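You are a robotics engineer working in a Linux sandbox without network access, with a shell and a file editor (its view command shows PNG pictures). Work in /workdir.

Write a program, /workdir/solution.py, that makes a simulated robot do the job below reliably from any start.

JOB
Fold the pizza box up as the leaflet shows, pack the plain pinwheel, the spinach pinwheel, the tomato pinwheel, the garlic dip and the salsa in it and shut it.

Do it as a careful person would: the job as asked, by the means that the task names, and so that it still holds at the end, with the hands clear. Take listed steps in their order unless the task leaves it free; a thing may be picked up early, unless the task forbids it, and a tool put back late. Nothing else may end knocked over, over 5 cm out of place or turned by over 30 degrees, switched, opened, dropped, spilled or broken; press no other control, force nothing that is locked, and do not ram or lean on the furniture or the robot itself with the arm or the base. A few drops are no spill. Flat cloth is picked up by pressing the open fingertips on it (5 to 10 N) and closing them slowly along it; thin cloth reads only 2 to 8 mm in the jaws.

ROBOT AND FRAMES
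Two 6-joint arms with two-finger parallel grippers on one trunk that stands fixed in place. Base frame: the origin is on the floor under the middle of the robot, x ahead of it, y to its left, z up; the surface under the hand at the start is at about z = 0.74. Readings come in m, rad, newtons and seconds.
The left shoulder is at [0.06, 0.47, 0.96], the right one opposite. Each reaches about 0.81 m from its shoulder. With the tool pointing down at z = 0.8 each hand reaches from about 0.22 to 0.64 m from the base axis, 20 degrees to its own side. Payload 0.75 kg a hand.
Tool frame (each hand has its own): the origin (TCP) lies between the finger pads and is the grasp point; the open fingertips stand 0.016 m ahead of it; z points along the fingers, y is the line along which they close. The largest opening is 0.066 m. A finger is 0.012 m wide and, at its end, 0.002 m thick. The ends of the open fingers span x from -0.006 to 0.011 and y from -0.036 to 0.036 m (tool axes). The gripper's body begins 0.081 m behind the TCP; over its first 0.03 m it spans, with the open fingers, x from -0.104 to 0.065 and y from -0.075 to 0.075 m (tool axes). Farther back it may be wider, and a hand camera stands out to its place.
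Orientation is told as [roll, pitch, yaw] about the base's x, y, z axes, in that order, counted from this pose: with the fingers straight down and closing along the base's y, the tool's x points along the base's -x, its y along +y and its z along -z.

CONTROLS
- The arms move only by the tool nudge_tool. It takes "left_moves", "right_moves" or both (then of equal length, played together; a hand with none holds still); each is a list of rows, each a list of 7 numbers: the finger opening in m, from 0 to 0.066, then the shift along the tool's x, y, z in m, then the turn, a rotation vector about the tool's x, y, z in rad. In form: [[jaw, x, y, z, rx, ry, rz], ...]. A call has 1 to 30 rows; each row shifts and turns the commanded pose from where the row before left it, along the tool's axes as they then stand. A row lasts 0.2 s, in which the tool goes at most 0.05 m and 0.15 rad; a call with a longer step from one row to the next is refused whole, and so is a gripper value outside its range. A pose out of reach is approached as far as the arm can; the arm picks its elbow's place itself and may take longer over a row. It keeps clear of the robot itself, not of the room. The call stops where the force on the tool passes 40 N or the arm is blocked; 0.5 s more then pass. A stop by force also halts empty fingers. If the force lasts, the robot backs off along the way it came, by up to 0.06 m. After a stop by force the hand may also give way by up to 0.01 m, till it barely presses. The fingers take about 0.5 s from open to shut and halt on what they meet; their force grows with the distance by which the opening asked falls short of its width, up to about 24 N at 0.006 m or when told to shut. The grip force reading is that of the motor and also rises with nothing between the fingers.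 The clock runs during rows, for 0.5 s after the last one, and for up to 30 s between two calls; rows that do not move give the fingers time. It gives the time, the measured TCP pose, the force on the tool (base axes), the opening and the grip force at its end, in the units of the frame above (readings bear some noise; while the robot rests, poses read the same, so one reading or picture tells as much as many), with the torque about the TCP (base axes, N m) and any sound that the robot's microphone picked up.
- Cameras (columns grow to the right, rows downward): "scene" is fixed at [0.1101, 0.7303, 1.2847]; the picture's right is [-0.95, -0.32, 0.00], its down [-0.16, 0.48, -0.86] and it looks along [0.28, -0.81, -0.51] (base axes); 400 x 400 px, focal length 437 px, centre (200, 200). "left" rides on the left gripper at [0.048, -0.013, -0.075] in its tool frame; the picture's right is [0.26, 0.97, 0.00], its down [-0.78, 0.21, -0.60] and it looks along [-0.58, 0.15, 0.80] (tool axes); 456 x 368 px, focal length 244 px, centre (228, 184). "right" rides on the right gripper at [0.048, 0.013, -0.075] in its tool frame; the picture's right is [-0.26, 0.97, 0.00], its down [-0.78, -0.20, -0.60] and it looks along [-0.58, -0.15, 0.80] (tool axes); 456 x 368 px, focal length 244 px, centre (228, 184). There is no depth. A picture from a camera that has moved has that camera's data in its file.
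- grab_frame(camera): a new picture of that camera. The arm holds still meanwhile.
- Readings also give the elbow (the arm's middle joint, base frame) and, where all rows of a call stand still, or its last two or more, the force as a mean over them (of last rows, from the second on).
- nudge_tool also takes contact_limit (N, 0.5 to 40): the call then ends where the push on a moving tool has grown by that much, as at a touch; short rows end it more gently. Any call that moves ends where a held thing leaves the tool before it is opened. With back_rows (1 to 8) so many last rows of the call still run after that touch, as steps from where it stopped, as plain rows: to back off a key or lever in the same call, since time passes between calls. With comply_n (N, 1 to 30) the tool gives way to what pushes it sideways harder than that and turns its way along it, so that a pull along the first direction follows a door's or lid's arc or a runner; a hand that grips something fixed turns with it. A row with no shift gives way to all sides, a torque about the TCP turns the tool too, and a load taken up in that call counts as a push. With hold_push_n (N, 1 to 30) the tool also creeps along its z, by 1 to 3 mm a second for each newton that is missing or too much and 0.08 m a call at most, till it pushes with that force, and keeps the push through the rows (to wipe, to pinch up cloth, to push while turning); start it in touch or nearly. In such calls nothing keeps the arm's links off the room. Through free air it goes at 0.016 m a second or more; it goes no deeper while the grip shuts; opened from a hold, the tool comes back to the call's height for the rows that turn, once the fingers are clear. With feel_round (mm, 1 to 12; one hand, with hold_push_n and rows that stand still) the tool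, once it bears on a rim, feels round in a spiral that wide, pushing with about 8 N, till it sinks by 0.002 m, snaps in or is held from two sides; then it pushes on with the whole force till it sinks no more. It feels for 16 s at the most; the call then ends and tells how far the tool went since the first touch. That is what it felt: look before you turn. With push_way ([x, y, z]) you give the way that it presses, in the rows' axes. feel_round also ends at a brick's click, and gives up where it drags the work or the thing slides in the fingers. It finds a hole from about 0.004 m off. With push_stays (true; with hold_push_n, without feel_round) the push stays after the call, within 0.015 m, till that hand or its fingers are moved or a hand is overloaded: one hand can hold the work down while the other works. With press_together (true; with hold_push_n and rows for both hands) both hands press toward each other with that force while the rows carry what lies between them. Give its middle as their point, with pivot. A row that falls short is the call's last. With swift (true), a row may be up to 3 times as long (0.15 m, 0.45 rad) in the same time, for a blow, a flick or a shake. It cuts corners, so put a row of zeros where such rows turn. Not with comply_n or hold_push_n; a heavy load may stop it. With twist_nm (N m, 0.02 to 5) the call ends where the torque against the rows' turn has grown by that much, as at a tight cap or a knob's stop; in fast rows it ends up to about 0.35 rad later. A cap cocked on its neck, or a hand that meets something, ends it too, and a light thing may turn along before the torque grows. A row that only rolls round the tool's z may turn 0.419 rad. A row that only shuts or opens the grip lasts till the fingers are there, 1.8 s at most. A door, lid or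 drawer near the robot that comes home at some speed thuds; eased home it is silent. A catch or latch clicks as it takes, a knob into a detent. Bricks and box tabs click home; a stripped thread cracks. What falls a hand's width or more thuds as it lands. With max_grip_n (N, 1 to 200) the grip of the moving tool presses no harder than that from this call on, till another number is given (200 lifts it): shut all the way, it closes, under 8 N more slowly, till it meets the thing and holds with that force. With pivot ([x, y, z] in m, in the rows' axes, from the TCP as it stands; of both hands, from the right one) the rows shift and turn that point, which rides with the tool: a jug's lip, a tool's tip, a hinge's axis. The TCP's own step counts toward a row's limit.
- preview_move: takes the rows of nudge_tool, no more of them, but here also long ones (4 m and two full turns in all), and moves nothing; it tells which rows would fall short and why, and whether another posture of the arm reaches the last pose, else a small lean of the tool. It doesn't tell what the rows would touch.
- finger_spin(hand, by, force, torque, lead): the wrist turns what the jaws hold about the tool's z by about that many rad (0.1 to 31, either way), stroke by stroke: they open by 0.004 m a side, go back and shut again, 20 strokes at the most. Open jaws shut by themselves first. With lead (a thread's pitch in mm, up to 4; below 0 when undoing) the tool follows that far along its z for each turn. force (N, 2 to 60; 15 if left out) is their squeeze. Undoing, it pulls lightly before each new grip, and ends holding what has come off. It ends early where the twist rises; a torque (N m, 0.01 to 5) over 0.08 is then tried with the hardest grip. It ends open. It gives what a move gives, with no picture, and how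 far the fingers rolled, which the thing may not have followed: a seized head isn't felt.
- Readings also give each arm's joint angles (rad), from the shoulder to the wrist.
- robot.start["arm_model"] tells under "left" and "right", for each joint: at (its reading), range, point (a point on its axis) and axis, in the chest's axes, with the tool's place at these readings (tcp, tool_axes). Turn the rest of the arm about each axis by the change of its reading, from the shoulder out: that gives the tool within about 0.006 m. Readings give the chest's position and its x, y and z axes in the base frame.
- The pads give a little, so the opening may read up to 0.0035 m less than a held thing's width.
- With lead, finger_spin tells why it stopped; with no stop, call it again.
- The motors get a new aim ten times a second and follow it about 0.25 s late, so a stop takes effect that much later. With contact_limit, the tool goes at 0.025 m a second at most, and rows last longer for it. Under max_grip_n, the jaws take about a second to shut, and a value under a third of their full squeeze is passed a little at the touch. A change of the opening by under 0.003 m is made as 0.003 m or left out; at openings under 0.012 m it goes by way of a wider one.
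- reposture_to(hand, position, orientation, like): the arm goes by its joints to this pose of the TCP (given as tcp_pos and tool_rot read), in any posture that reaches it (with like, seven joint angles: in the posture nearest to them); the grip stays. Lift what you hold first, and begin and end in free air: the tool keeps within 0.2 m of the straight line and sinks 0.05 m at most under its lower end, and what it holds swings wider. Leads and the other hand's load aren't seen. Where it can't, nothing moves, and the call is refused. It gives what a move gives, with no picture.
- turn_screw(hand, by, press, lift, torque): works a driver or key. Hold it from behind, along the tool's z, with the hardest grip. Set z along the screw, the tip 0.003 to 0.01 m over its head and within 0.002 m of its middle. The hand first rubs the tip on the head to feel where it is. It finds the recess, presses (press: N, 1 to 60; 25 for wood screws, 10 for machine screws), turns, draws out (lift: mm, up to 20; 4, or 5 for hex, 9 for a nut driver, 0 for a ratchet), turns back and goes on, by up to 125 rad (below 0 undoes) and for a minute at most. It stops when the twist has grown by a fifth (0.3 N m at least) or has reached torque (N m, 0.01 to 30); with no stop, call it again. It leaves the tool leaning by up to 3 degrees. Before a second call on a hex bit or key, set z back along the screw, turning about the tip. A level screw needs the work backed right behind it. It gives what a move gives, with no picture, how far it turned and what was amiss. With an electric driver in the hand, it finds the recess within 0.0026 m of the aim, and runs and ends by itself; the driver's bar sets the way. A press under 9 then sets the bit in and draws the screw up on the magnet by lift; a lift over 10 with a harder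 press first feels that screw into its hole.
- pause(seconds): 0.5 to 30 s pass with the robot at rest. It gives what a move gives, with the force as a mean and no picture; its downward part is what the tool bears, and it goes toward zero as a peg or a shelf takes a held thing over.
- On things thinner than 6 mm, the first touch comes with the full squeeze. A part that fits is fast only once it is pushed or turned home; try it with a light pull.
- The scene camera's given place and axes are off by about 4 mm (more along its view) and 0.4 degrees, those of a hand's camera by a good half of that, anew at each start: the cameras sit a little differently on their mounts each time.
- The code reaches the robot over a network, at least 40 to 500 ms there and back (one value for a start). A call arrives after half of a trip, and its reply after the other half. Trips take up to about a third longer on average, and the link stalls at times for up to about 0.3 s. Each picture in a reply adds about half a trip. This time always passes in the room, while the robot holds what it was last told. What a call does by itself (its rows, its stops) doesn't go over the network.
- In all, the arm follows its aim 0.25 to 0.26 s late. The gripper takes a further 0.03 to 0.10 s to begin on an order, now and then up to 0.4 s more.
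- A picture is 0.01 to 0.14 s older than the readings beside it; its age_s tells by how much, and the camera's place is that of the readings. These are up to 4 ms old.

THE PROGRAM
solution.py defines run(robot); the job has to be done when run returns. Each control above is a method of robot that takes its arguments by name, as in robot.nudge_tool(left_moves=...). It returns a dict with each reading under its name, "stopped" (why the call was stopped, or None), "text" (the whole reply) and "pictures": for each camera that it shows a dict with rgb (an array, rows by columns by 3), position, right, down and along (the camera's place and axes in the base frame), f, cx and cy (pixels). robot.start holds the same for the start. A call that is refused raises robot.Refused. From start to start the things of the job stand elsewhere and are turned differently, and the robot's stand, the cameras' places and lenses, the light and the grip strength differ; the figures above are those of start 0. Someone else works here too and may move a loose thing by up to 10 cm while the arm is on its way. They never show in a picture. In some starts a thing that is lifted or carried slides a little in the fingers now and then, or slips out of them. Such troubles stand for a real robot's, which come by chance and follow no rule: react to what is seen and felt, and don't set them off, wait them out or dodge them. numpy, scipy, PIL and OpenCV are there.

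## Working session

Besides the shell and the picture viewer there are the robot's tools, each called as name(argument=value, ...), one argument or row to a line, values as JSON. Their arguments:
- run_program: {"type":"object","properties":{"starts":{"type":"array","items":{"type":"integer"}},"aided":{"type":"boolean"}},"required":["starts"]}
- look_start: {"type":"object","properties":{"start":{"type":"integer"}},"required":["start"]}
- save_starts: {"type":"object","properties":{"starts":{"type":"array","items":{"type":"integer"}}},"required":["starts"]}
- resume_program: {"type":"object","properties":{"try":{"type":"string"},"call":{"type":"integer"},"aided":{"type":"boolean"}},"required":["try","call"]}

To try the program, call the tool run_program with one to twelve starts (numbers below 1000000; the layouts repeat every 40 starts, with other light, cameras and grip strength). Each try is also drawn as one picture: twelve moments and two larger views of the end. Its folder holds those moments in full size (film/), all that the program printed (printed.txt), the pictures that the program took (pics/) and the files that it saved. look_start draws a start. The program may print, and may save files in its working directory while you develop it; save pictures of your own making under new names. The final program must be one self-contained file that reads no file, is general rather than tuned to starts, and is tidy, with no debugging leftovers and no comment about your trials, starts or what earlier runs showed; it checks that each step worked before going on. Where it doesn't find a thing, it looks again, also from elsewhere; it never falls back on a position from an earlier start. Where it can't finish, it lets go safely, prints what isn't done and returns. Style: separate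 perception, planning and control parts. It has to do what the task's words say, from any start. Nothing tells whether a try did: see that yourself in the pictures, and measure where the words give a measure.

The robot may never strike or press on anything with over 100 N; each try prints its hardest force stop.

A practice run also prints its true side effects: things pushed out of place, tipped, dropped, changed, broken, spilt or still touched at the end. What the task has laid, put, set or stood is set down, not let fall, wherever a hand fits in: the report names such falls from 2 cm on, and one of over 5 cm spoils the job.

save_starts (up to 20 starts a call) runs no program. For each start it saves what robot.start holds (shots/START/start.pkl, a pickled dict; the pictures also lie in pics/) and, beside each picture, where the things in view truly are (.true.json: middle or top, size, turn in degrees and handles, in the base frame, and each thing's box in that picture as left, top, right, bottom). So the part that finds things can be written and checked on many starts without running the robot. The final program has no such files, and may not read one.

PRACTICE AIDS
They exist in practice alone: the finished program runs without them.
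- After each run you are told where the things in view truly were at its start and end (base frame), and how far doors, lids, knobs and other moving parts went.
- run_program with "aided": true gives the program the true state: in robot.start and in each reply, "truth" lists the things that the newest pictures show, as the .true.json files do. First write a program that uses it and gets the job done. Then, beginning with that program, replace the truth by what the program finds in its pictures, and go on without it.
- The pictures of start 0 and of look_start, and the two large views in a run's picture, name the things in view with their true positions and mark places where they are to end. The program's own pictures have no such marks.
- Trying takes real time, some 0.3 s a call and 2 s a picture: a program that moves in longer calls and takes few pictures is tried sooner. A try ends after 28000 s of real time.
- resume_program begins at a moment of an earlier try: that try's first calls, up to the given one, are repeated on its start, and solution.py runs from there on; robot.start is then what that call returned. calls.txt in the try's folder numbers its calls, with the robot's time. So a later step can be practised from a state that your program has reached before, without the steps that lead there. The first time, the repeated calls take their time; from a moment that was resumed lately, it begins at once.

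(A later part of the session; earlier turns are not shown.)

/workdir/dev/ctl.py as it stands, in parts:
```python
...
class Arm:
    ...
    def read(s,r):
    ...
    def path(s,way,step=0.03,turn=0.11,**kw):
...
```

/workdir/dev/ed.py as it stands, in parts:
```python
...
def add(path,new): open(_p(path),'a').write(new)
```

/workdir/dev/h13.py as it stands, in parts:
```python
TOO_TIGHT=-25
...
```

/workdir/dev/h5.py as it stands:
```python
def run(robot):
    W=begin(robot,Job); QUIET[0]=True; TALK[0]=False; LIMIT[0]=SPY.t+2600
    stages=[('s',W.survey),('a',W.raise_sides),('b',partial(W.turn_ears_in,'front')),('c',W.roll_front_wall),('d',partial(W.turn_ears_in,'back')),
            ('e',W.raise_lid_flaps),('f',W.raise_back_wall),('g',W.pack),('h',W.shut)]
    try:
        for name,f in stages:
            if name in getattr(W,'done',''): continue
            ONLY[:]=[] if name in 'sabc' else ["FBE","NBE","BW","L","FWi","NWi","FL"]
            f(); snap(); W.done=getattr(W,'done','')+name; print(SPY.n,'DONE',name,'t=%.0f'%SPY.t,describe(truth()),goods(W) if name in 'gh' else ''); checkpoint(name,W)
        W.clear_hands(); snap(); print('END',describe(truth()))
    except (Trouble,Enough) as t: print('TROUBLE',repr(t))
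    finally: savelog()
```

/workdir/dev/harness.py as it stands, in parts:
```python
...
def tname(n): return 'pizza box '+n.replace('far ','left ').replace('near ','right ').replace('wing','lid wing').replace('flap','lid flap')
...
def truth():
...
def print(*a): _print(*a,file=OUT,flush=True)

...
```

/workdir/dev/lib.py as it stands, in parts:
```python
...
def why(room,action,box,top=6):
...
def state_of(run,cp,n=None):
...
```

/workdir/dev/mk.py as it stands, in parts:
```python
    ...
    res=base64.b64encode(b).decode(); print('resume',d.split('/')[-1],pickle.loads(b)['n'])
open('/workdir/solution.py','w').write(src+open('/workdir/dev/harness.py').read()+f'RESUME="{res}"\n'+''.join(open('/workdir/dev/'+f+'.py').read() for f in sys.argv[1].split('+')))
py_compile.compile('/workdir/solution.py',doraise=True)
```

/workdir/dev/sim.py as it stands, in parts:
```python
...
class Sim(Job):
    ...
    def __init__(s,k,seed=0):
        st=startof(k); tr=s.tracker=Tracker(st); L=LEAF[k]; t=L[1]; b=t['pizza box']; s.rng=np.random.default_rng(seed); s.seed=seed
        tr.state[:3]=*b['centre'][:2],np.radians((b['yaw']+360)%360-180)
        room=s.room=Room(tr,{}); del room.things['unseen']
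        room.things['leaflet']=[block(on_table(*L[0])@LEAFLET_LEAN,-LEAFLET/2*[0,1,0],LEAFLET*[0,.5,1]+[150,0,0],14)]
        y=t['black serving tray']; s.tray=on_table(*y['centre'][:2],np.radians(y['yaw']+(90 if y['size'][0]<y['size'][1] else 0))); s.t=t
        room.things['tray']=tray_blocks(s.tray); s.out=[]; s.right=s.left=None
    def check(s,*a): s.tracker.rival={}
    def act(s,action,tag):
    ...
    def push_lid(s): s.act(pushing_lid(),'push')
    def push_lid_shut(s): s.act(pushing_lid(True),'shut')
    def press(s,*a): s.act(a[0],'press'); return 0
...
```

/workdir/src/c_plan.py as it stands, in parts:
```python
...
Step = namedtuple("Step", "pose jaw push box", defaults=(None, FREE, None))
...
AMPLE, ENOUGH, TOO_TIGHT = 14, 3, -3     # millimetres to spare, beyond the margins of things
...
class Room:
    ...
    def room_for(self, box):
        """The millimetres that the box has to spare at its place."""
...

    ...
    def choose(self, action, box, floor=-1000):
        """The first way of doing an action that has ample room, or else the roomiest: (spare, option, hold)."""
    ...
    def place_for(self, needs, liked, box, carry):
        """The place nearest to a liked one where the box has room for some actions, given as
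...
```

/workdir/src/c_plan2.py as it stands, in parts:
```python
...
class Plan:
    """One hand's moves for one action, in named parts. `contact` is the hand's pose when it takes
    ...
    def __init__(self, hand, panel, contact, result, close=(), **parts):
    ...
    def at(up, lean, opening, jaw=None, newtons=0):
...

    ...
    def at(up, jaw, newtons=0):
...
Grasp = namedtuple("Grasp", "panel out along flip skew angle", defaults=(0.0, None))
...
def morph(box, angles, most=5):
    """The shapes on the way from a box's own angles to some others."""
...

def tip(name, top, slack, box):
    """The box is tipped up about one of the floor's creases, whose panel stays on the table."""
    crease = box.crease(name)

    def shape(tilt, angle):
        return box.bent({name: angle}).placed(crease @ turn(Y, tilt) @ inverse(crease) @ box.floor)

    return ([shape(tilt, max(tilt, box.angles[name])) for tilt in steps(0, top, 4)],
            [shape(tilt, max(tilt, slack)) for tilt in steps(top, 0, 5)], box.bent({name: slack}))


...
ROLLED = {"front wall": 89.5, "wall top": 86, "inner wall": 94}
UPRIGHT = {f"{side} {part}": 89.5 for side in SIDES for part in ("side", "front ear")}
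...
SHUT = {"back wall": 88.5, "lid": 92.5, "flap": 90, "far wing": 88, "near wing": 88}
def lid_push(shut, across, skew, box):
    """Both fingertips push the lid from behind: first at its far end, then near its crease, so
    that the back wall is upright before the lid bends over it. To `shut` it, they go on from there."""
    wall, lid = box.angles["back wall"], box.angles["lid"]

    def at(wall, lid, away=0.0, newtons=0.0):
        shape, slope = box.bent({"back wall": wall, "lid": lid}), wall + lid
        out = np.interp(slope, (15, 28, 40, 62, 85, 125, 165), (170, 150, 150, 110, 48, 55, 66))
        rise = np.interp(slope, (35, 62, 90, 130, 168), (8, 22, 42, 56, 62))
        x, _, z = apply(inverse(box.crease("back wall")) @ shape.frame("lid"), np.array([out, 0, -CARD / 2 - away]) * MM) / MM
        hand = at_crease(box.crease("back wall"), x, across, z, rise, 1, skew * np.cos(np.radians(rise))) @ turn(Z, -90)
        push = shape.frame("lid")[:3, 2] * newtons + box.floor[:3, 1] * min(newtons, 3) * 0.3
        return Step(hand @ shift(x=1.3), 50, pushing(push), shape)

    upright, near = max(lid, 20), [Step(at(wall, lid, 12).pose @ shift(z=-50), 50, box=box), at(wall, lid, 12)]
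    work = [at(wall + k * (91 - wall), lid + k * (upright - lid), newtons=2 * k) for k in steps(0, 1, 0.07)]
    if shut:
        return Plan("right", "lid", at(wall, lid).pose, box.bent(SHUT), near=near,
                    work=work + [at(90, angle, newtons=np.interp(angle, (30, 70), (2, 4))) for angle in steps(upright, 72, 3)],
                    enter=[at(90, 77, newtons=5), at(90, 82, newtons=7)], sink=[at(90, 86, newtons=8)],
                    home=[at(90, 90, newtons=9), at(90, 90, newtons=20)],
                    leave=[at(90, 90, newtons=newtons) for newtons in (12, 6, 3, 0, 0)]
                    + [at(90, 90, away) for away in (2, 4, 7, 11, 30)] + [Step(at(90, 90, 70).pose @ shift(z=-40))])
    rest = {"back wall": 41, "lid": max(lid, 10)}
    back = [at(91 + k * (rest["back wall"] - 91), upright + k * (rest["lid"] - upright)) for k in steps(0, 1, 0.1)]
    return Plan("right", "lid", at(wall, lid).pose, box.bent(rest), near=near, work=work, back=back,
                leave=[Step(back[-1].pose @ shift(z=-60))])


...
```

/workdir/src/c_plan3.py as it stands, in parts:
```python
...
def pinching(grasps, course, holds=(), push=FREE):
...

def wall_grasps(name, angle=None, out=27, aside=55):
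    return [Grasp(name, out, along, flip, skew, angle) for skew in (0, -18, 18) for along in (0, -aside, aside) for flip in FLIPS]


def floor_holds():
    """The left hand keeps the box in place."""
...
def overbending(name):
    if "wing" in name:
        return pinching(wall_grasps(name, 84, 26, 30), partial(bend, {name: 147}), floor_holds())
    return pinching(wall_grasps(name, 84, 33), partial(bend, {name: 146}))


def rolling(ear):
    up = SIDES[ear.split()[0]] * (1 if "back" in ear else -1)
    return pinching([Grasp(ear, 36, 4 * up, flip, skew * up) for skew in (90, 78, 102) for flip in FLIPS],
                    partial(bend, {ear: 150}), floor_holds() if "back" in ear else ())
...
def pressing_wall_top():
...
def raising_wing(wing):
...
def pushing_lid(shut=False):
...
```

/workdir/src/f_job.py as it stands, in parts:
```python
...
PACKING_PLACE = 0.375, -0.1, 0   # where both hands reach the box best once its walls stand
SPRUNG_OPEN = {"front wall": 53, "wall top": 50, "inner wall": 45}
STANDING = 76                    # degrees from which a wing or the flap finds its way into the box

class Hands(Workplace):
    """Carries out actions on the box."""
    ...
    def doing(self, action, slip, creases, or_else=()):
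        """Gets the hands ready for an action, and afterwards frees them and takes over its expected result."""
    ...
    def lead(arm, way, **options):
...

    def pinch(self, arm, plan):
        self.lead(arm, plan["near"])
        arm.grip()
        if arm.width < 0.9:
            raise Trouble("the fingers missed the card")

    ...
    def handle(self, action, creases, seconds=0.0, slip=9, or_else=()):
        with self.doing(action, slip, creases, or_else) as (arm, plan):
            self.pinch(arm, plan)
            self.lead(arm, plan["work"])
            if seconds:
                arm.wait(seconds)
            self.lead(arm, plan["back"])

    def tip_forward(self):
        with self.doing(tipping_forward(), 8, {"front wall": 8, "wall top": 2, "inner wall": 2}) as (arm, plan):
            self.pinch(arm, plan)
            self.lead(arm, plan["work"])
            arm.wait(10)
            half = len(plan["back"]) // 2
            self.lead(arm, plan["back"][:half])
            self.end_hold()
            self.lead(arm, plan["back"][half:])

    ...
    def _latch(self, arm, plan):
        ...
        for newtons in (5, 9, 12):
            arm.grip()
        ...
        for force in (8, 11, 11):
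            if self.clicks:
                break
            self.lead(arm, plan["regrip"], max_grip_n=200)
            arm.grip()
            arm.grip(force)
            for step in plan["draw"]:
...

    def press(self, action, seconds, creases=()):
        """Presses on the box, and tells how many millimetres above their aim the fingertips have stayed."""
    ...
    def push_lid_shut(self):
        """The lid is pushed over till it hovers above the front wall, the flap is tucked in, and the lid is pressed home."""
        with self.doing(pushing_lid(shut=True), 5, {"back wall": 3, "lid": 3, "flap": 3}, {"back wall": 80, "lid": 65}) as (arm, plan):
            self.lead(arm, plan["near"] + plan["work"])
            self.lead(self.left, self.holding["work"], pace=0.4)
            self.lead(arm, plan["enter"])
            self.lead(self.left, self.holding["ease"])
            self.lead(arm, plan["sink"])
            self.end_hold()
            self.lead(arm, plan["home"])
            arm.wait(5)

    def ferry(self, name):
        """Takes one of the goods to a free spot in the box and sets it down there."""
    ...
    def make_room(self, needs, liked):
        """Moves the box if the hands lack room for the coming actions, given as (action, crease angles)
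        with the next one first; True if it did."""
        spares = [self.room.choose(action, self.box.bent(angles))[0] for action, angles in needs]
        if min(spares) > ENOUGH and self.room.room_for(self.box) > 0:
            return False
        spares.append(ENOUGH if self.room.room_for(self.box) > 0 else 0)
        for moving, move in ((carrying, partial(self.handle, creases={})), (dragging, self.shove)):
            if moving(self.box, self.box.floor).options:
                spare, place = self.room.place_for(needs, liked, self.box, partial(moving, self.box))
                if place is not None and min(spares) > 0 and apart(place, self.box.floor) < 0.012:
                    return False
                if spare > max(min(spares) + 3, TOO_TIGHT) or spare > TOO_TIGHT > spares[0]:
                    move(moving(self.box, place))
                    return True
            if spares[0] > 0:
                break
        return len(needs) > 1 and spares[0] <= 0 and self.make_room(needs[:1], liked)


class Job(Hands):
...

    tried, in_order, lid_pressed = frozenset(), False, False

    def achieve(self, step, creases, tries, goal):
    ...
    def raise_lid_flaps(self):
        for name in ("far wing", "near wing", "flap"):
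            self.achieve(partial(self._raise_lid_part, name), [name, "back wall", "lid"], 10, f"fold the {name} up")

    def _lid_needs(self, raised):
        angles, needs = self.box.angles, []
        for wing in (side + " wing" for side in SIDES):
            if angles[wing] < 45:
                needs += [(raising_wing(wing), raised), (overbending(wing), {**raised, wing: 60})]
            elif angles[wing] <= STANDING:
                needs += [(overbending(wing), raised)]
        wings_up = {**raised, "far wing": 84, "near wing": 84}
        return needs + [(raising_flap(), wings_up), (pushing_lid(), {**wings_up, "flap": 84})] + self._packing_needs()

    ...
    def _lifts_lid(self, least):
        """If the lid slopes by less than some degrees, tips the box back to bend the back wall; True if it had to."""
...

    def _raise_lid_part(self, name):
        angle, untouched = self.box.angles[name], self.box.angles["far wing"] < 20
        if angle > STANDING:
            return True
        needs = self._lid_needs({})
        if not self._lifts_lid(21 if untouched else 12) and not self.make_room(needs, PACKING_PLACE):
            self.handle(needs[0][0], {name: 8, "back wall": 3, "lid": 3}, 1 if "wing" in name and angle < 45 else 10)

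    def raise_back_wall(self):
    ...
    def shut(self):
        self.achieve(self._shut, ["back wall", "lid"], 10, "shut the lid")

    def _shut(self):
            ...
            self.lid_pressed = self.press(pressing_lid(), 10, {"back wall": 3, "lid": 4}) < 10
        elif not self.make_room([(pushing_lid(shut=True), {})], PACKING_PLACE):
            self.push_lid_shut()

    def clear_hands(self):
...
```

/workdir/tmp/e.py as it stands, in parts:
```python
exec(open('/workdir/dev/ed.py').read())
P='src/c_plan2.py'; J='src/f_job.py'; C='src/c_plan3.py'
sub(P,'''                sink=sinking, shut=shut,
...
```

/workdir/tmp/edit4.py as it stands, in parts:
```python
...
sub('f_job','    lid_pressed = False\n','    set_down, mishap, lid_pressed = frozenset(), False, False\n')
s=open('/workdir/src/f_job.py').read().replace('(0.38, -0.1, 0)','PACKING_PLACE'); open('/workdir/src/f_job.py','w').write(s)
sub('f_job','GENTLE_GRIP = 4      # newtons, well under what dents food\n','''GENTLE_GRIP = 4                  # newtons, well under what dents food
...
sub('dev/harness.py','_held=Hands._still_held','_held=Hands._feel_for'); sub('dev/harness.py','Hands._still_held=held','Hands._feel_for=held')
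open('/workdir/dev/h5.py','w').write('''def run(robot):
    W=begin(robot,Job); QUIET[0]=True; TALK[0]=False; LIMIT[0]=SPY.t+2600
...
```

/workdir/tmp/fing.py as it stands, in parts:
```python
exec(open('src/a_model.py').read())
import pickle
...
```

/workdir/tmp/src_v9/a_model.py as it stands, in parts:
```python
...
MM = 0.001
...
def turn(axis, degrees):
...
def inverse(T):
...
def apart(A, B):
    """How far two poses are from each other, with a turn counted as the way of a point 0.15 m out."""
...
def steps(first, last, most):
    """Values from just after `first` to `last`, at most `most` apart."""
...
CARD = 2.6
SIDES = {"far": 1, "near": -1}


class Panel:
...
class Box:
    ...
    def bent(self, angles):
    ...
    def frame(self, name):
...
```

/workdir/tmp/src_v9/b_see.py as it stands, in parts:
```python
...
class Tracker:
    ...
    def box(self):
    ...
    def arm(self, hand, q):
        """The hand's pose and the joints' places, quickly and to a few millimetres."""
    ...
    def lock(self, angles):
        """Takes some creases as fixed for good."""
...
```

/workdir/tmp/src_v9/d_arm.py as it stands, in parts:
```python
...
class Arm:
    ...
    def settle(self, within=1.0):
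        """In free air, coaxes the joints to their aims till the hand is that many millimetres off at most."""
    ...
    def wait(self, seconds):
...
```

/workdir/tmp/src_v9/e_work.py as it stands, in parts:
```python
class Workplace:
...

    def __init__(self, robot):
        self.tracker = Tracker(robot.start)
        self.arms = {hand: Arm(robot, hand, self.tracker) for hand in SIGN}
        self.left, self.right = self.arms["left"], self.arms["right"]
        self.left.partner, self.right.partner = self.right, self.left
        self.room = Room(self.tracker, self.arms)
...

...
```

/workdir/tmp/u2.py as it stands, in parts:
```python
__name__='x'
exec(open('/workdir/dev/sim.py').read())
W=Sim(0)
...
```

```bash
cd /workdir && cp -r src tmp/src_v10 && cat dev/ed.py && python3 - <<'EOF'
import re
def sub(f,a,b):
    s=open(f).read(); assert s.count(a)==1,(f,a,s.count(a)); open(f,'w').write(s.replace(a,b))
P2,P3,J='src/c_plan2.py','src/c_plan3.py','src/f_job.py'
sub(P2,'''def tip(name, top, slack, box):''','''def wing_bend(wing, box):
    """A wing is let go from beyond upright, since friction then leaves it a little further in."""
    return morph(box, {wing: 139}), morph(box.bent({wing: 139}), {wing: 97}, 8), box.bent({wing: 85})


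def tip(name, top, slack, box):''')
sub(P2,'''    if shut:
        return Plan("right", "lid", at(wall, lid).pose, box.bent(SHUT), near=near,
                    work=work + [at(90, angle, newtons=np.interp(angle, (30, 70), (2, 4))) for angle in steps(upright, 72, 3)],
''','''    if shut:
        return Plan("right", "lid", at(wall, lid).pose, box.bent(SHUT), near=near,
                    work=work + [at(90, angle, newtons=np.interp(angle, (30, 54), (2, 3.2))) for angle in steps(upright, 54, 3)],
                    hover=[at(90, angle, newtons=np.interp(angle, (54, 70), (3.2, 4))) for angle in steps(54, 72, 3)],
''')
sub(P3,'''    if "wing" in name:
        return pinching(wall_grasps(name, 84, 26, 30), partial(bend, {name: 147}), floor_holds())
    return pinching(wall_grasps(name, 84, 33), partial(bend, {name: 146}))
''','''    return pinching(wall_grasps(name, 84, 33), partial(bend, {name: 146}))


def overbending_wing(wing, held=True):
    return pinching(wall_grasps(wing, 84, 24, 30, 10), partial(wing_bend, wing), floor_holds() if held else ())
''')
sub(P3,'''def wall_grasps(name, angle=None, out=27, aside=55):
    return [Grasp(name, out, along, flip, skew, angle) for skew in (0, -18, 18) for along''','''def wall_grasps(name, angle=None, out=27, aside=55, askew=18):
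    return [Grasp(name, out, along, flip, skew, angle)
            for skew in (0, -askew, askew) for along''')
sub(J,'''        if arm.width < 0.9:''','''        if arm.width < 0.3:''')
sub(J,'''    def tip_forward(self):''','''    def bend_wing(self, wing, held=True):
        """Bends a wing till the gripper's body meets the lid, which pries the jaws apart. True if the grip was firm."""
        with self.doing(overbending_wing(wing, held), 9, {wing: 8, "back wall": 3, "lid": 3}) as (arm, plan):
            self.lead(arm, plan["near"][:-1])
            arm.settle(1.2)
            self.pinch(arm, plan["near"][-1:])
            self.lead(arm, plan["work"])
            crease, least = self.box.crease(wing), arm.width
            for _ in range(6):
                before = Step(arm.aim)
                self.lead(arm, [Step(crease @ turn(Y, -2.2) @ inverse(crease) @ arm.aim)])
                least = min(least, arm.width)
                if arm.width > least + 0.35:
                    self.lead(arm, [before])
                    break
            arm.wait(15)
            firm = arm.width < CARD + 0.5
            self.lead(arm, plan["back"])
            return firm

    def tip_forward(self):''')
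sub(J,'''    def pinch(self, arm, plan):
        self.lead(arm, plan["near"])''','''    def pinch(self, arm, way):
        self.lead(arm, way)''')
s=open(J).read().replace('self.pinch(arm, plan)\n','self.pinch(arm, plan["near"])\n'); open(J,'w').write(s)
sub(J,'''        """The lid is pushed over till it hovers above the front wall, the flap is tucked in, and the lid is pressed home."""
        with self.doing(pushing_lid(shut=True), 5, {"back wall": 3, "lid": 3, "flap": 3}, {"back wall": 80, "lid": 65}) as (arm, plan):
            self.lead(arm, plan["near"] + plan["work"])
            self.lead(self.left, self.holding["work"], pace=0.4)
''','''        """The lid is pushed over till it hovers above the front wall, the flap is tucked in, and the lid
        is pressed home. False if the wings have landed on the sides, and the lid has been let open again."""
        with self.doing(pushing_lid(shut=True), 5, {"back wall": 4, "lid": 4, "flap": 3}, AJAR) as (arm, plan):
            self.lead(arm, plan["near"] + plan["work"])
            if (arm.aim - arm.pose)[:3, 3] @ plan["work"][-1].box.frame("lid")[:3, 2] > 4.5 * MM:
                plan.result = self.box.bent({"back wall": 41, "lid": 17})
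                plan.parts["leave"] = [Step(step.pose) for step in (plan["near"] + plan["work"])[::-1]]
                return False
            self.lead(arm, plan["hover"])
            self.lead(self.left, self.holding["work"], pace=0.4)
''')
sub(J,'''            self.lead(arm, plan["home"])
            arm.wait(5)
''','''            self.lead(arm, plan["home"])
            arm.wait(5)
            return True
''')
sub(J,'''STANDING = 76 ''','''AJAR = {"back wall": 70, "lid": 55}
STANDING = 76 ''')
sub(J,'''        spares = [self.room.choose(action, self.box.bent(angles))[0] for action, angles in needs]
        if min(spares) > ENOUGH and self.room.room_for(self.box) > 0:
            return False
        spares.append(ENOUGH if self.room.room_for(self.box) > 0 else 0)
        for moving, move in ((carrying, partial(self.handle, creases={})), (dragging, self.shove)):
            if moving(self.box, self.box.floor).options:
                spare, place = self.room.place_for(needs, liked, self.box, partial(moving, self.box))
                if place is not None and min(spares) > 0 and apart(place, self.box.floor) < 0.012:
                    return False
                if spare > max(min(spares) + 3, TOO_TIGHT) or spare > TOO_TIGHT > spares[0]:
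                    move(moving(self.box, place))
                    return True
            if spares[0] > 0:
                break
        return len(needs) > 1 and spares[0] <= 0 and self.make_room(needs[:1], liked)
''','''        spares = [self.room.choose(action, self.box.bent(angles))[0] for action, angles in needs]
        first, least = spares[0], min(spares) if self.room.room_for(self.box) > 0 else min(*spares, 0)
        if least > ENOUGH:
            return False
        for moving, move in ((carrying, partial(self.handle, creases={})), (dragging, self.shove)):
            if moving(self.box, self.box.floor).options:
                spare, place = self.room.place_for(needs, liked, self.box, partial(moving, self.box))
                if place is not None and least > 0 and apart(place, self.box.floor) < 0.012:
                    return False
                if spare > max(least + 3, TOO_TIGHT) or spare > TOO_TIGHT > first:
                    move(moving(self.box, place))
                    return True
            if first > 0:
                break
        return len(needs) > 1 and first <= 0 and self.make_room(needs[:1], liked)
''')
sub(J,'''        if self.clicks:
            self.tracker.lock({**ROLLED, **UPRIGHT})
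            return True
''','''        if self.clicks:
            self.tracker.lock({**ROLLED, **UPRIGHT})
            self.press(pressing_wall_top(), 1)
            return True
''')
sub(J,'''                needs += [(raising_wing(wing), raised), (overbending(wing), {**raised, wing: 60})]
            elif angles[wing] <= STANDING:
                needs += [(overbending(wing), raised)]
''','''                needs += [(raising_wing(wing), raised), (overbending_wing(wing), {**raised, wing: 60})]
            elif not self._stands(wing):
                needs += [(overbending_wing(wing), raised)]
''')
sub(J,'''    def _raise_lid_part(self, name):
        angle, untouched = self.box.angles[name], self.box.angles["far wing"] < 20
        if angle > STANDING:
            return True
        needs = self._lid_needs({})
        if not self._lifts_lid(21 if untouched else 12) and not self.make_room(needs, PACKING_PLACE):
            self.handle(needs[0][0], {name: 8, "back wall": 3, "lid": 3}, 1 if "wing" in name and angle < 45 else 10)
''','''    def _stands(self, name):
        return self.box.angles[name] > STANDING and not self.bends_owed.get(name)

    def _raise_lid_part(self, name):
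        if self._stands(name):
            return True
        needs, untouched = self._lid_needs({}), self.box.angles["far wing"] < 20
        if self._lifts_lid(21 if untouched else 12) or self.make_room(needs, PACKING_PLACE):
            return False
        if name == "flap" or self.box.angles[name] < 45:
            self.handle(needs[0][0], {name: 8, "back wall": 3, "lid": 3}, 10 if name == "flap" else 1)
        else:
            self.bends_owed[name] = 0 if self.bend_wing(name) else max(self.bends_owed[name] - 1, 0)
''')
sub(J,'''    tried, in_order, lid_pressed = frozenset(), False, False
''','''    def __init__(self, robot):
        super().__init__(robot)
        self.bends_owed = dict.fromkeys(WINGS, 3)      # tries that are left to bend each wing with a firm grip
        self.tried, self.in_order, self.lid_pressed = set(), False, False
''')
sub(J,'''        for name in ("far wing", "near wing", "flap"):
            self.achieve(partial(self._raise_lid_part, name), [name, "back wall", "lid"], 10,''','''        for name in (*WINGS, "flap"):
            self.achieve(partial(self._raise_lid_part, name), [name, "back wall", "lid"], 12,''')
sub(J,'''        for wing in (side + " wing" for side in SIDES):
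''','''        for wing in WINGS:
''')
sub('src/a_model.py','''SIDES = {"far": 1, "near": -1}
''','''SIDES = {"far": 1, "near": -1}
WINGS = "far wing", "near wing"
''')
sub(J,'''        self.achieve(self._shut, ["back wall", "lid"], 10, "shut the lid")''','''        self.achieve(self._shut, ["back wall", "lid"], 16, "shut the lid")''')
sub(J,'''        elif not self.make_room([(pushing_lid(shut=True), {})], PACKING_PLACE):
            self.push_lid_shut()
''','''        elif any(self.bends_owed.values()):
            wing = max(WINGS, key=self.bends_owed.get)
            self.bends_owed[wing] -= 1
            self.bend_wing(wing, held=False)
        elif not self.make_room([(pushing_lid(shut=True), {})], PACKING_PLACE) and not self.push_lid_shut():
            self.bends_owed = dict.fromkeys(WINGS, 1)
''')
EOF
cat > tmp/t.py <<'EOF'
import sys; sys.path.insert(0,'/workdir/dev')
from lib import *
for run in ('69_81','69_95','69_17','69_98'):
  tr,room,st=state_of(run,'g')
  for L in (8,17,22):
    B=tr.box.bent({'back wall':41,'lid':L})
    print(run,L,[(round(c[0]),c[1] and tuple(c[1].args[0])[2:5]) for c in (room.choose(overbending_wing(w,False),B) for w in WINGS)])
EOF
python3 tmp/t.py
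```

```text
def _p(path): return '/workdir/'+(path if '/' in path else f'src/{path}.py')
def sub(path,old,new):
    path=_p(path); s=open(path).read(); assert s.count(old)==1,(path,old[:60],s.count(old)); open(path,'w').write(s.replace(old,new))
def cut(path,start,end,new=''):
    path=_p(path); s=open(path).read(); assert s.count(start)==1,(path,start,s.count(start)); i=s.index(start); j=s.index(end,i+len(start)) if end else len(s); open(path,'w').write(s[:i]+new+s[j:])
def add(path,new): open(_p(path),'a').write(new)
69_81 8 [(14, (0, 1, -10)), (14, (0, 1, 0))]
69_81 17 [(-24, (-30, 1, -10)), (14, (0, 1, 10))]
69_81 22 [(-1000, None), (14, (-30, 1, 10))]
69_95 8 [(14, (0, 1, -10)), (14, (0, 1, 0))]
69_95 17 [(-19, (-30, 1, -10)), (14, (0, 1, 10))]
69_95 22 [(-1000, None), (14, (-30, 1, 10))]
69_17 8 [(14, (0, 1, -10)), (14, (0, 1, 0))]
69_17 17 [(-27, (-30, 1, -10)), (14, (0, 1, 10))]
69_17 22 [(-1000, None), (14, (0, 1, 10))]
69_98 8 [(14, (0, 1, 0)), (14, (0, 1, 0))]
69_98 17 [(8, (-30, 1, -10)), (14, (0, 1, 10))]
69_98 22 [(-20, (-30, 1, -10)), (14, (0, 1, 10))]
```

```bash
cd /workdir && cat > tmp/t.py <<'EOF'
import sys; sys.path.insert(0,'/workdir/dev')
from lib import *
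tr,room,st=state_of('69_81','g')
B=tr.box.bent({'back wall':41,'lid':18})
why(room,overbending_wing('far wing',False),B,8)
t=time.time()
sp,pl=room.place_for([(overbending_wing('far wing',False),{})],(0.375,-0.1,0),B,partial(carrying,B))
print(sp,pl is not None and place(pl),place(B.floor),time.time()-t)
EOF
python3 tmp/t.py
```

```text
    [('far wing', 24, 0, 1, 0, 84)] FAR=-999@n0
    [('far wing', 24, 0, -1, 0, 84)] FAR=-999@n0
    [('far wing', 24, -30, 1, 0, 84)] FAR=-999@n0
    [('far wing', 24, -30, -1, 0, 84)] FAR=-999@n0
    [('far wing', 24, 30, 1, 0, 84)] FAR=-999@n0
    [('far wing', 24, 30, -1, 0, 84)] FAR=-999@n0
    [('far wing', 24, 0, 1, -10, 84)] FAR=-999@n0
    [('far wing', 24, 0, -1, -10, 84)] FAR=-999@n0
6.7923350931873365 [360 -120 10] [380 -111 1] 1.6820318698883057
```

```bash
cd /workdir && python3 - <<'EOF'
import sys; sys.path.insert(0,'dev')
from ed import *
sub('f_job','''            self.bends_owed[wing] -= 1
            self.bend_wing(wing, held=False)
''','''            if not self.make_room([(overbending_wing(wing, held=False), {})], PACKING_PLACE):
                self.bends_owed[wing] -= 1
                self.bend_wing(wing, held=False)
''')
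add('dev/harness.py','''
_bend_wing=Hands.bend_wing
def bend_wing(s,wing,held=True):
    if not SPY.truth: return _bend_wing(s,wing,held)
    A=s.right; log=[]; a=lambda n:SPY.truth[tname(n)]['now'] if tname(n) in SPY.seen else np.nan
    def ang(T): d=-(inverse(s.box.crease(wing))@T)[:3,2]; return np.degrees(np.arctan2(d[2],d[0]))
    def note(): 
        if A.width<9: log.append('%.0f/%.1f/%.1f w%.1f'%(ang(A.aim),ang(A.pose),a(wing),A.width))
    f,w=A.follow,A.wait
    def follow(*x,**o): r=f(*x,**o); note(); return r
    def wait(x): w(x); note(); log.append('g%.0f slope%.0f'%(A.squeeze,a('back wall')+a('lid')))
    A.follow,A.wait=follow,wait
    try: return _bend_wing(s,wing,held)
    finally: del A.follow,A.wait; print('    WING',wing,' | '.join(log),'=> %.1f'%a(wing))
Hands.bend_wing=bend_wing
''')
sub('dev/h5.py',"    try:\n        for name,f","    if 'e' in getattr(W,'done',''): W.bends_owed=dict.fromkeys(WINGS,0)\n    try:\n        for name,f")
EOF
python3 dev/mk.py h5 69_81 g
```

```text
resume 069_start81 629
```

resume_program(
  try="069_start81",
  call=629,
  aided=true,
)

```text
start 81: the program ran to its end; ended at 1901 s after 123 calls; force stops 0; side effects: none; picture: runs/074_start81/film.png
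truly, at the start (base frame, m): pizza box middle [0.378, -0.132, 0.741], turned 179.0 degrees; plain pinwheel middle [0.498, 0.265, 0.754], turned -84.0 degrees; pizza box inside top [0.378, -0.134, 0.743], turned 179.0 degrees; spinach pinwheel middle [0.413, 0.257, 0.754], turned -14.0 degrees; tomato pinwheel middle [0.328, 0.249, 0.754], turned 56.0 degrees; garlic dip middle [0.466, 0.18, 0.754], turned 96.0 degrees; salsa middle [0.376, 0.171, 0.754], turned 96.0 degrees; pizza box front wall middle [0.381, -0.006, 0.741], turned to -0.0 degrees (shut 90.0, open 0.0); pizza box wall top middle [0.381, 0.022, 0.741], turned to -0.0 degrees (shut 90.0, open 0.0); pizza box right front ear middle [0.26, -0.002, 0.741], turned to -0.0 degrees (shut 90.0, open 0.0); pizza box inner wall middle [0.382, 0.049, 0.741], turned to 0.0 degrees (shut 90.0, open 0.0); pizza box right side middle [0.257, -0.129, 0.741], turned to 0.0 degrees (shut 90.0, open 0.0); pizza box left front ear middle [0.502, -0.007, 0.741], turned to -0.0 degrees (shut 90.0, open 0.0); small orange t-shirt middle [0.422, 0.468, 0.772], its own corners (two of the hem, then the upper outer ends) [[0.501, 0.473, 0.741], [0.429, 0.465, 0.741], [0.373, 0.567, 0.741], [0.477, 0.391, 0.741]], the middle of its top edge [0.338, 0.491, 0.745], 20% lying open; pizza box left side middle [0.499, -0.135, 0.741], turned to 0.0 degrees (shut 90.0, open 0.0); black serving tray middle [0.417, 0.216, 0.746], turned 96.0 degrees
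truly, at the end (base frame, m): pizza box middle [0.384, -0.101, 0.741], turned 176.0 degrees; plain pinwheel middle [0.421, -0.133, 0.753], turned 162.0 degrees; pizza box inside top [0.384, -0.103, 0.743], turned 176.0 degrees; spinach pinwheel middle [0.34, -0.13, 0.753], turned -154.0 degrees; tomato pinwheel middle [0.379, -0.093, 0.753], turned 77.0 degrees; garlic dip middle [0.423, -0.056, 0.753], turned -16.0 degrees; salsa middle [0.345, -0.049, 0.753], turned 71.0 degrees; small orange t-shirt middle [0.422, 0.468, 0.772], its own corners (two of the hem, then the upper outer ends) [[0.501, 0.473, 0.741], [0.429, 0.465, 0.741], [0.373, 0.567, 0.741], [0.477, 0.391, 0.741]], the middle of its top edge [0.338, 0.491, 0.745], 20% lying open; pizza box right back ear middle [0.308, -0.195, 0.766], turned to 89.5 degrees (shut 90.0, open 0.0)
truly, parts that move: pizza box front wall turns from 90 (shut) to 0 (open) degrees: -0 at the start, -0 to 92.8 on the way, 89.4 at the end; pizza box wall top turns from 90 (shut) to 0 (open) degrees: -0 at the start, -0 to 93.8 on the way, 90.2 at the end; pizza box right front ear turns from 90 (shut) to 0 (open) degrees: -0 at the start, -10.8 to 146.8 on the way, 89.6 at the end; pizza box inner wall turns from 90 (shut) to 0 (open) degrees: 0 at the start, 0 to 109.6 on the way, 89 at the end; pizza box right side turns from 90 (shut) to 0 (open) degrees: 0 at the start, -0.1 to 141.2 on the way, 89.6 at the end; pizza box left front ear turns from 90 (shut) to 0 (open) degrees: -0 at the start, -16.4 to 143.9 on the way, 89.6 at the end; pizza box left side turns from 90 (shut) to 0 (open) degrees: 0 at the start, -0.1 to 143.5 on the way, 89.6 at the end; pizza box back wall turns from 90 (shut) to 0 (open) degrees: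 -0 at the start, -8.5 to 90.6 on the way, 87.5 at the end
```

```bash
cd /workdir && cut -c1-330 runs/074_start81/out.txt
```

```text
629 == lid_push[True, 0, 0] flap_tuck[0, 36] spare 14 t=1576 [376 -109 1.1d] BW=39 L=8 FL=82 FBE=86 FWi=83 NBE=85 NWi=83
644 == handling[(front wall, 27, 55, 1, 0, None), slide]  spare -3 t=1619 [379 -109 0.6d] BW=39 L=17 FL=82 FBE=86 FWi=82 NBE=85 NWi=82
654 == handling[(near side, 27, 55, 1, 0, np.float64(88.21031032358225)), slide]  spare 11 t=1650 [342 -121 5.7d] BW=40 L=17 FL=82 FBE=86 FWi=82 NBE=86 NWi=82
662 == handling[(far wing, 24, 0, 1, -10, 84), wing_bend]  spare 14 t=1671 [355 -119 0.2d] BW=38 L=16 FL=82 FBE=86 FWi=82 NBE=85 NWi=82
    WING far wing 84/83.7/83.0 w2.0 | 139/139.1/137.1 w2.0 | 141/141.4/139.2 w2.0 | 143/143.7/141.5 w2.0 | 146/145.8/143.5 w2.0 | 148/148.2/144.5 w2.0 | 150/150.5/144.6 w2.0 | 152/152.6/144.6 w2.0 | 152/152.4/144.9 w2.0 | g23 slope52 | 97/96.9/93.5 w2.0 => 86.6
682 == handling[(front wall, 27, 55, -1, 18, None), slide]  spare 13 t=1719 [345 -123 3.4d] BW=39 L=13 FL=82 FBE=86 FWi=87 NBE=85 NWi=82
690 == handling[(near wing, 24, 0, 1, 10, 84), wing_bend]  spare 14 t=1737 [369 -101 -0.4d] BW=39 L=13 FL=82 FBE=86 FWi=87 NBE=85 NWi=82
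    WING near wing 84/83.8/83.3 w2.0 | 139/138.5/137.0 w2.0 | 141/141.1/139.4 w2.0 | 143/143.1/141.4 w2.0 | 146/145.5/143.6 w2.0 | 148/147.3/144.3 w2.0 | 150/149.4/144.3 w2.0 | 152/151.5/144.3 w2.0 | 152/151.7/144.4 w2.0 | g23 slope50 | 97/97.2/93.5 w2.0 => 86.1
710 == lid_push[True, 0, 0] flap_tuck[0, 36] spare 14 t=1784 [383 -108 -4.4d] BW=38 L=13 FL=82 FBE=86 FWi=86 NBE=85 NWi=86
732 == hold_down[(0, 45, 49), 10, -90, 66.0]  spare 14 t=1841 [384 -101 -4.0d] BW=88 L=94 FL=86 FBE=90 FWi=88 NBE=90 NWi=86
741 == hold_down[(0, 45, 49), 10, -90, 66.0]  spare 14 t=1872 [384 -101 -4.2d] BW=90 L=92 FL=86 FBE=90 FWi=88 NBE=90 NWi=88
749 DONE h t=1892 [384 -101 -3.9d] BW=88 L=94 FL=88 FBE=90 FWi=88 NBE=90 NWi=88 pl[39 -29 13] sp[-42 -32 13] to[-5 8 13] ga[36 48 13] sa[-42 50 13]
END [384 -101 -4.0d] BW=88 L=94 FL=88 FBE=90 FWi=88 NBE=90 NWi=88
```

```bash
cd /workdir && python3 - <<'EOF'
import sys; sys.path.insert(0,'dev')
from ed import *
sub('dev/sim.py',"s.right=s.left=None","s.right=s.left=None; s.bends_owed=dict.fromkeys(WINGS,3); s.lid_pressed=False")
sub('dev/sim.py',"    def push_lid_shut(s): s.act(pushing_lid(True),'shut')","    def push_lid_shut(s): s.act(pushing_lid(True),'shut'); return True\n    def bend_wing(s,w,held=True): s.act(overbending_wing(w,held),w); return True")
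EOF
timeout 570 python3 dev/sim.py 17,4,1,16 0 2>&1 | tail -12; python3 dev/mk.py h5
```

```text
17/0 [364 -60 -23] A [390 -200 -0] B [360 -220 -5] C [380 -150 -0] D E [375 -100 0] F G H 13s
4/0 [362 -12 1] A drag [390 -200 0] B [360 -220 -5] C [380 -150 -0] D E [375 -100 0] F G H 12s
1/0 [378 -132 -1] A [390 -200 -0] B [360 -220 -5] C [380 -150 -0] D E [375 -100 0] F G H 12s
16/0 [352 -83 1] A drag [350 -200 0] [390 -200 0] B [360 -220 -5] C [380 -150 -0] D E [375 -100 0] F G H 14s
```

run_program(
  starts=[137,121,127,135,123,124,126,128,130,131,134,139],
  aided=true,
)

```text
start 137: the program ran to its end; ended at 1978 s after 690 calls; force stops 2, the hardest at 40 N; side effects: none; picture: runs/075_start137/film.png
truly, at the start (base frame, m): pizza box middle [0.364, -0.06, 0.741], turned 157.0 degrees; plain pinwheel middle [0.493, 0.353, 0.754], turned -87.0 degrees; pizza box inside top [0.364, -0.062, 0.743], turned 157.0 degrees; spinach pinwheel middle [0.409, 0.349, 0.754], turned -17.0 degrees; tomato pinwheel middle [0.324, 0.344, 0.754], turned 53.0 degrees; garlic dip middle [0.458, 0.269, 0.754], turned 93.0 degrees; salsa middle [0.368, 0.265, 0.754], turned 93.0 degrees; pizza box front wall middle [0.414, 0.056, 0.741], turned to -0.0 degrees (shut 90.0, open 0.0); pizza box right side middle [0.253, -0.012, 0.741], turned to 0.0 degrees (shut 90.0, open 0.0); pizza box wall top middle [0.425, 0.081, 0.741], turned to -0.0 degrees (shut 90.0, open 0.0); pizza box right front ear middle [0.304, 0.105, 0.741], turned to -0.0 degrees (shut 90.0, open 0.0); black serving tray middle [0.411, 0.308, 0.746], turned 93.0 degrees; pizza box inner wall middle [0.436, 0.107, 0.741], turned to 0.0 degrees (shut 90.0, open 0.0);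 small orange t-shirt middle [0.372, 0.518, 0.772], its own corners (two of the hem, then the upper outer ends) [[0.451, 0.523, 0.741], [0.379, 0.515, 0.741], [0.323, 0.617, 0.741], [0.427, 0.441, 0.741]], the middle of its top edge [0.288, 0.541, 0.745], 20% lying open; pizza box left side middle [0.476, -0.108, 0.741], turned to 0.0 degrees (shut 90.0, open 0.0); pizza box left front ear middle [0.526, 0.009, 0.741], turned to -0.0 degrees (shut 90.0, open 0.0)
truly, at the end (base frame, m): pizza box middle [0.378, -0.124, 0.741], turned 180.0 degrees; plain pinwheel middle [0.493, 0.353, 0.754], turned -87.0 degrees; pizza box inside top [0.378, -0.126, 0.743], turned 180.0 degrees; spinach pinwheel middle [0.409, 0.349, 0.754], turned -17.0 degrees; tomato pinwheel middle [0.324, 0.344, 0.754], turned 53.0 degrees; garlic dip middle [0.458, 0.269, 0.754], turned 93.0 degrees; salsa middle [0.368, 0.265, 0.754], turned 93.0 degrees; pizza box inner wall middle [0.378, 0.012, 0.789], turned to 53.6 degrees (shut 90.0, open 0.0); pizza box wall top middle [0.378, 0.023, 0.766], turned to 42.4 degrees (shut 90.0, open 0.0); pizza box front wall middle [0.378, 0.0, 0.752], turned to 25.4 degrees (shut 90.0, open 0.0); pizza box left front ear middle [0.448, -0.024, 0.769], turned to 85.2 degrees (shut 90.0, open 0.0); pizza box right front ear middle [0.307, -0.022, 0.77], turned to 81.8 degrees (shut 90.0, open 0.0); pizza box left side middle [0.477, -0.124, 0.766], turned to 84.6 degrees (shut 90.0, open 0.0); pizza box right side middle [0.278, -0.124, 0.766], turned to 81.4 degrees (shut 90.0, open 0.0); pizza box left back ear middle [0.449, -0.224, 0.768], turned to 87.2 degrees (shut 90.0, open 0.0); pizza box right back ear middle [0.305, -0.227, 0.77], turned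 to 80.0 degrees (shut 90.0, open 0.0)
truly, parts that move: pizza box front wall turns from 90 (shut) to 0 (open) degrees: -0 at the start, -0.2 to 92.7 on the way, 25.4 at the end; pizza box right side turns from 90 (shut) to 0 (open) degrees: 0 at the start, -0.1 to 142.7 on the way, 81.4 at the end; pizza box wall top turns from 90 (shut) to 0 (open) degrees: -0 at the start, -0 to 93.9 on the way, 42.4 at the end; pizza box right front ear turns from 90 (shut) to 0 (open) degrees: -0 at the start, -14.2 to 147.4 on the way, 81.8 at the end; pizza box inner wall turns from 90 (shut) to 0 (open) degrees: 0 at the start, 0 to 111.1 on the way, 53.6 at the end; pizza box left side turns from 90 (shut) to 0 (open) degrees: 0 at the start, -0.1 to 143.5 on the way, 84.6 at the end; pizza box left front ear turns from 90 (shut) to 0 (open) degrees: -0 at the start, -16.6 to 145.9 on the way, 85.2 at the end; pizza box back wall turns from 90 (shut) to 0 (open) degrees: -0 at the start, -8.4 to 91.8 on the way, 39.4 at the end

start 121: the program ran to its end; ended at 1462 s after 453 calls; force stops 0; side effects: none; picture: runs/075_start121/film.png
truly, at the start (base frame, m): pizza box middle [0.378, -0.132, 0.741], turned 179.0 degrees; plain pinwheel middle [0.497, 0.265, 0.754], turned -84.0 degrees; pizza box inside top [0.378, -0.134, 0.743], turned 179.0 degrees; spinach pinwheel middle [0.413, 0.257, 0.754], turned -14.0 degrees; tomato pinwheel middle [0.328, 0.249, 0.754], turned 56.0 degrees; garlic dip middle [0.466, 0.18, 0.754], turned 96.0 degrees; salsa middle [0.376, 0.171, 0.754], turned 96.0 degrees; pizza box right front ear middle [0.26, -0.002, 0.741], turned to -0.0 degrees (shut 90.0, open 0.0); pizza box front wall middle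 [0.381, -0.006, 0.741], turned to -0.0 degrees (shut 90.0, open 0.0); pizza box right side middle [0.257, -0.129, 0.741], turned to 0.0 degrees (shut 90.0, open 0.0); pizza box wall top middle [0.381, 0.022, 0.741], turned to -0.0 degrees (shut 90.0, open 0.0); small orange t-shirt middle [0.422, 0.468, 0.772], its own corners (two of the hem, then the upper outer ends) [[0.501, 0.473, 0.741], [0.429, 0.465, 0.741], [0.372, 0.567, 0.741], [0.477, 0.392, 0.741]], the middle of its top edge [0.338, 0.491, 0.745], 20% lying open; pizza box inner wall middle [0.382, 0.05, 0.741], turned to 0.0 degrees (shut 90.0, open 0.0); black serving tray middle [0.417, 0.216, 0.746], turned 96.0 degrees; pizza box left front ear middle [0.502, -0.007, 0.741], turned to -0.0 degrees (shut 90.0, open 0.0); pizza box right back ear middle [0.254, -0.255, 0.741], turned to 0.0 degrees (shut 90.0, open 0.0)
truly, at the end (base frame, m): pizza box middle [0.371, -0.104, 0.741], turned -178.0 degrees; plain pinwheel middle [0.497, 0.265, 0.754], turned -84.0 degrees; pizza box inside top [0.371, -0.106, 0.743], turned -178.0 degrees; spinach pinwheel middle [0.413, 0.257, 0.754], turned -14.0 degrees; tomato pinwheel middle [0.328, 0.249, 0.754], turned 56.0 degrees; garlic dip middle [0.466, 0.18, 0.754], turned 96.0 degrees; salsa middle [0.376, 0.171, 0.754], turned 96.0 degrees; pizza box wall top middle [0.368, -0.006, 0.791], turned to 82.2 degrees (shut 90.0, open 0.0); pizza box inner wall middle [0.368, -0.009, 0.767], turned to 96.9 degrees (shut 90.0, open 0.0); pizza box front wall middle [0.368, -0.002, 0.766], turned to 89.5 degrees (shut 90.0, open 0.0); pizza box left front ear middle [0.436, -0.004, 0.766], turned to 89.6 degrees (shut 90.0, open 0.0); pizza box left lid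 wing middle [0.473, -0.343, 0.795], turned to 83.4 degrees (shut 90.0, open 0.0); pizza box right side middle [0.274, -0.107, 0.766], turned to 89.2 degrees (shut 90.0, open 0.0); pizza box left side middle [0.468, -0.101, 0.766], turned to 89.2 degrees (shut 90.0, open 0.0); pizza box lid middle [0.379, -0.347, 0.775], turned to -0.9 degrees (shut 90.0, open 0.0); pizza box right back ear middle [0.305, -0.207, 0.766], turned to 84.8 degrees (shut 90.0, open 0.0)
truly, parts that move: pizza box right front ear turns from 90 (shut) to 0 (open) degrees: -0 at the start, -12.8 to 147 on the way, 89.6 at the end; pizza box front wall turns from 90 (shut) to 0 (open) degrees: -0 at the start, -0 to 92.5 on the way, 89.5 at the end; pizza box right side turns from 90 (shut) to 0 (open) degrees: 0 at the start, -0.1 to 142.1 on the way, 89.2 at the end; pizza box wall top turns from 90 (shut) to 0 (open) degrees: -0 at the start, -0 to 96.6 on the way, 82.2 at the end; pizza box inner wall turns from 90 (shut) to 0 (open) degrees: 0 at the start, 0 to 109.8 on the way, 96.9 at the end; pizza box left front ear turns from 90 (shut) to 0 (open) degrees: -0 at the start, -18.4 to 145.4 on the way, 89.6 at the end; pizza box right back ear turns from 90 (shut) to 0 (open) degrees: 0 at the start, -15.1 to 146.2 on the way, 84.8 at the end; pizza box left side turns from 90 (shut) to 0 (open) degrees: 0 at the start, -0.1 to 144.2 on the way, 89.2 at the end

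start 127: the program ran to its end; ended at 1942 s after 677 calls; force stops 0; side effects: none; picture: runs/075_start127/film.png
truly, at the start (base frame, m): pizza box middle [0.391, -0.166, 0.741], turned -171.0 degrees; plain pinwheel middle [0.412, 0.098, 0.754], turned 103.0 degrees; pizza box inside top [0.392, -0.167, 0.743], turned -171.0 degrees; spinach pinwheel middle [0.494, 0.117, 0.754], turned 173.0 degrees; tomato pinwheel middle [0.577, 0.137, 0.754], turned -117.0 degrees; garlic dip middle [0.432, 0.187, 0.754], turned -77.0 degrees; salsa middle [0.519, 0.207, 0.754], turned -77.0 degrees; pizza box front wall middle [0.373, -0.041, 0.741], turned to -0.0 degrees (shut 90.0, open 0.0); pizza box wall top middle [0.369, -0.013, 0.741], turned to -0.0 degrees (shut 90.0, open 0.0); pizza box right front ear middle [0.253, -0.058, 0.741], turned to -0.0 degrees (shut 90.0, open 0.0); pizza box inner wall middle [0.365, 0.014, 0.741], turned to 0.0 degrees (shut 90.0, open 0.0); pizza box right side middle [0.272, -0.184, 0.741], turned to 0.0 degrees (shut 90.0, open 0.0); pizza box left front ear middle [0.492, -0.022, 0.741], turned to -0.0 degrees (shut 90.0, open 0.0); pizza box left side middle [0.511, -0.148, 0.741], turned to 0.0 degrees (shut 90.0, open 0.0); pizza box back wall middle [0.41, -0.291, 0.741], turned to -0.0 degrees (shut 90.0, open 0.0); pizza box right back ear middle [0.29, -0.308, 0.741], turned to 0.0 degrees (shut 90.0, open 0.0)
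truly, at the end (base frame, m): pizza box middle [0.38, -0.094, 0.741], turned -175.0 degrees; plain pinwheel middle [0.419, -0.123, 0.753], turned 66.0 degrees; pizza box inside top [0.38, -0.096, 0.743], turned -175.0 degrees; spinach pinwheel middle [0.341, -0.136, 0.753], turned 146.0 degrees; tomato pinwheel middle [0.371, -0.09, 0.753], turned -145.0 degrees; garlic dip middle [0.411, -0.046, 0.753], turned -141.0 degrees; salsa middle [0.333, -0.052, 0.753], turned -86.0 degrees; small orange t-shirt middle [0.472, 0.418, 0.772], its own corners (two of the hem, then the upper outer ends) [[0.551, 0.423, 0.741], [0.479, 0.415, 0.741], [0.423, 0.517, 0.741], [0.527, 0.341, 0.741]], the middle of its top edge [0.388, 0.441, 0.745], 20% lying open; pizza box right back ear middle [0.319, -0.198, 0.766], turned to 89.5 degrees (shut 90.0, open 0.0)
truly, parts that move: pizza box front wall turns from 90 (shut) to 0 (open) degrees: -0 at the start, -0 to 92.3 on the way, 89.4 at the end; pizza box wall top turns from 90 (shut) to 0 (open) degrees: -0 at the start, -0 to 96.4 on the way, 90.3 at the end; pizza box right front ear turns from 90 (shut) to 0 (open) degrees: -0 at the start, -16.2 to 147.3 on the way, 89.6 at the end; pizza box inner wall turns from 90 (shut) to 0 (open) degrees: 0 at the start, 0 to 108.1 on the way, 88.9 at the end; pizza box right side turns from 90 (shut) to 0 (open) degrees: 0 at the start, 0 to 143.4 on the way, 89.6 at the end; pizza box left front ear turns from 90 (shut) to 0 (open) degrees: -0 at the start, -18.5 to 146.6 on the way, 89.6 at the end; pizza box left side turns from 90 (shut) to 0 (open) degrees: 0 at the start, -0.2 to 144.3 on the way, 89.6 at the end; pizza box back wall turns from 90 (shut) to 0 (open) degrees: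 -0 at the start, -9.8 to 90.5 on the way, 87.5 at the end

start 135: the program ran to its end; ended at 2065 s after 772 calls; force stops 1, the hardest at 40 N; side effects: none; picture: runs/075_start135/film.png
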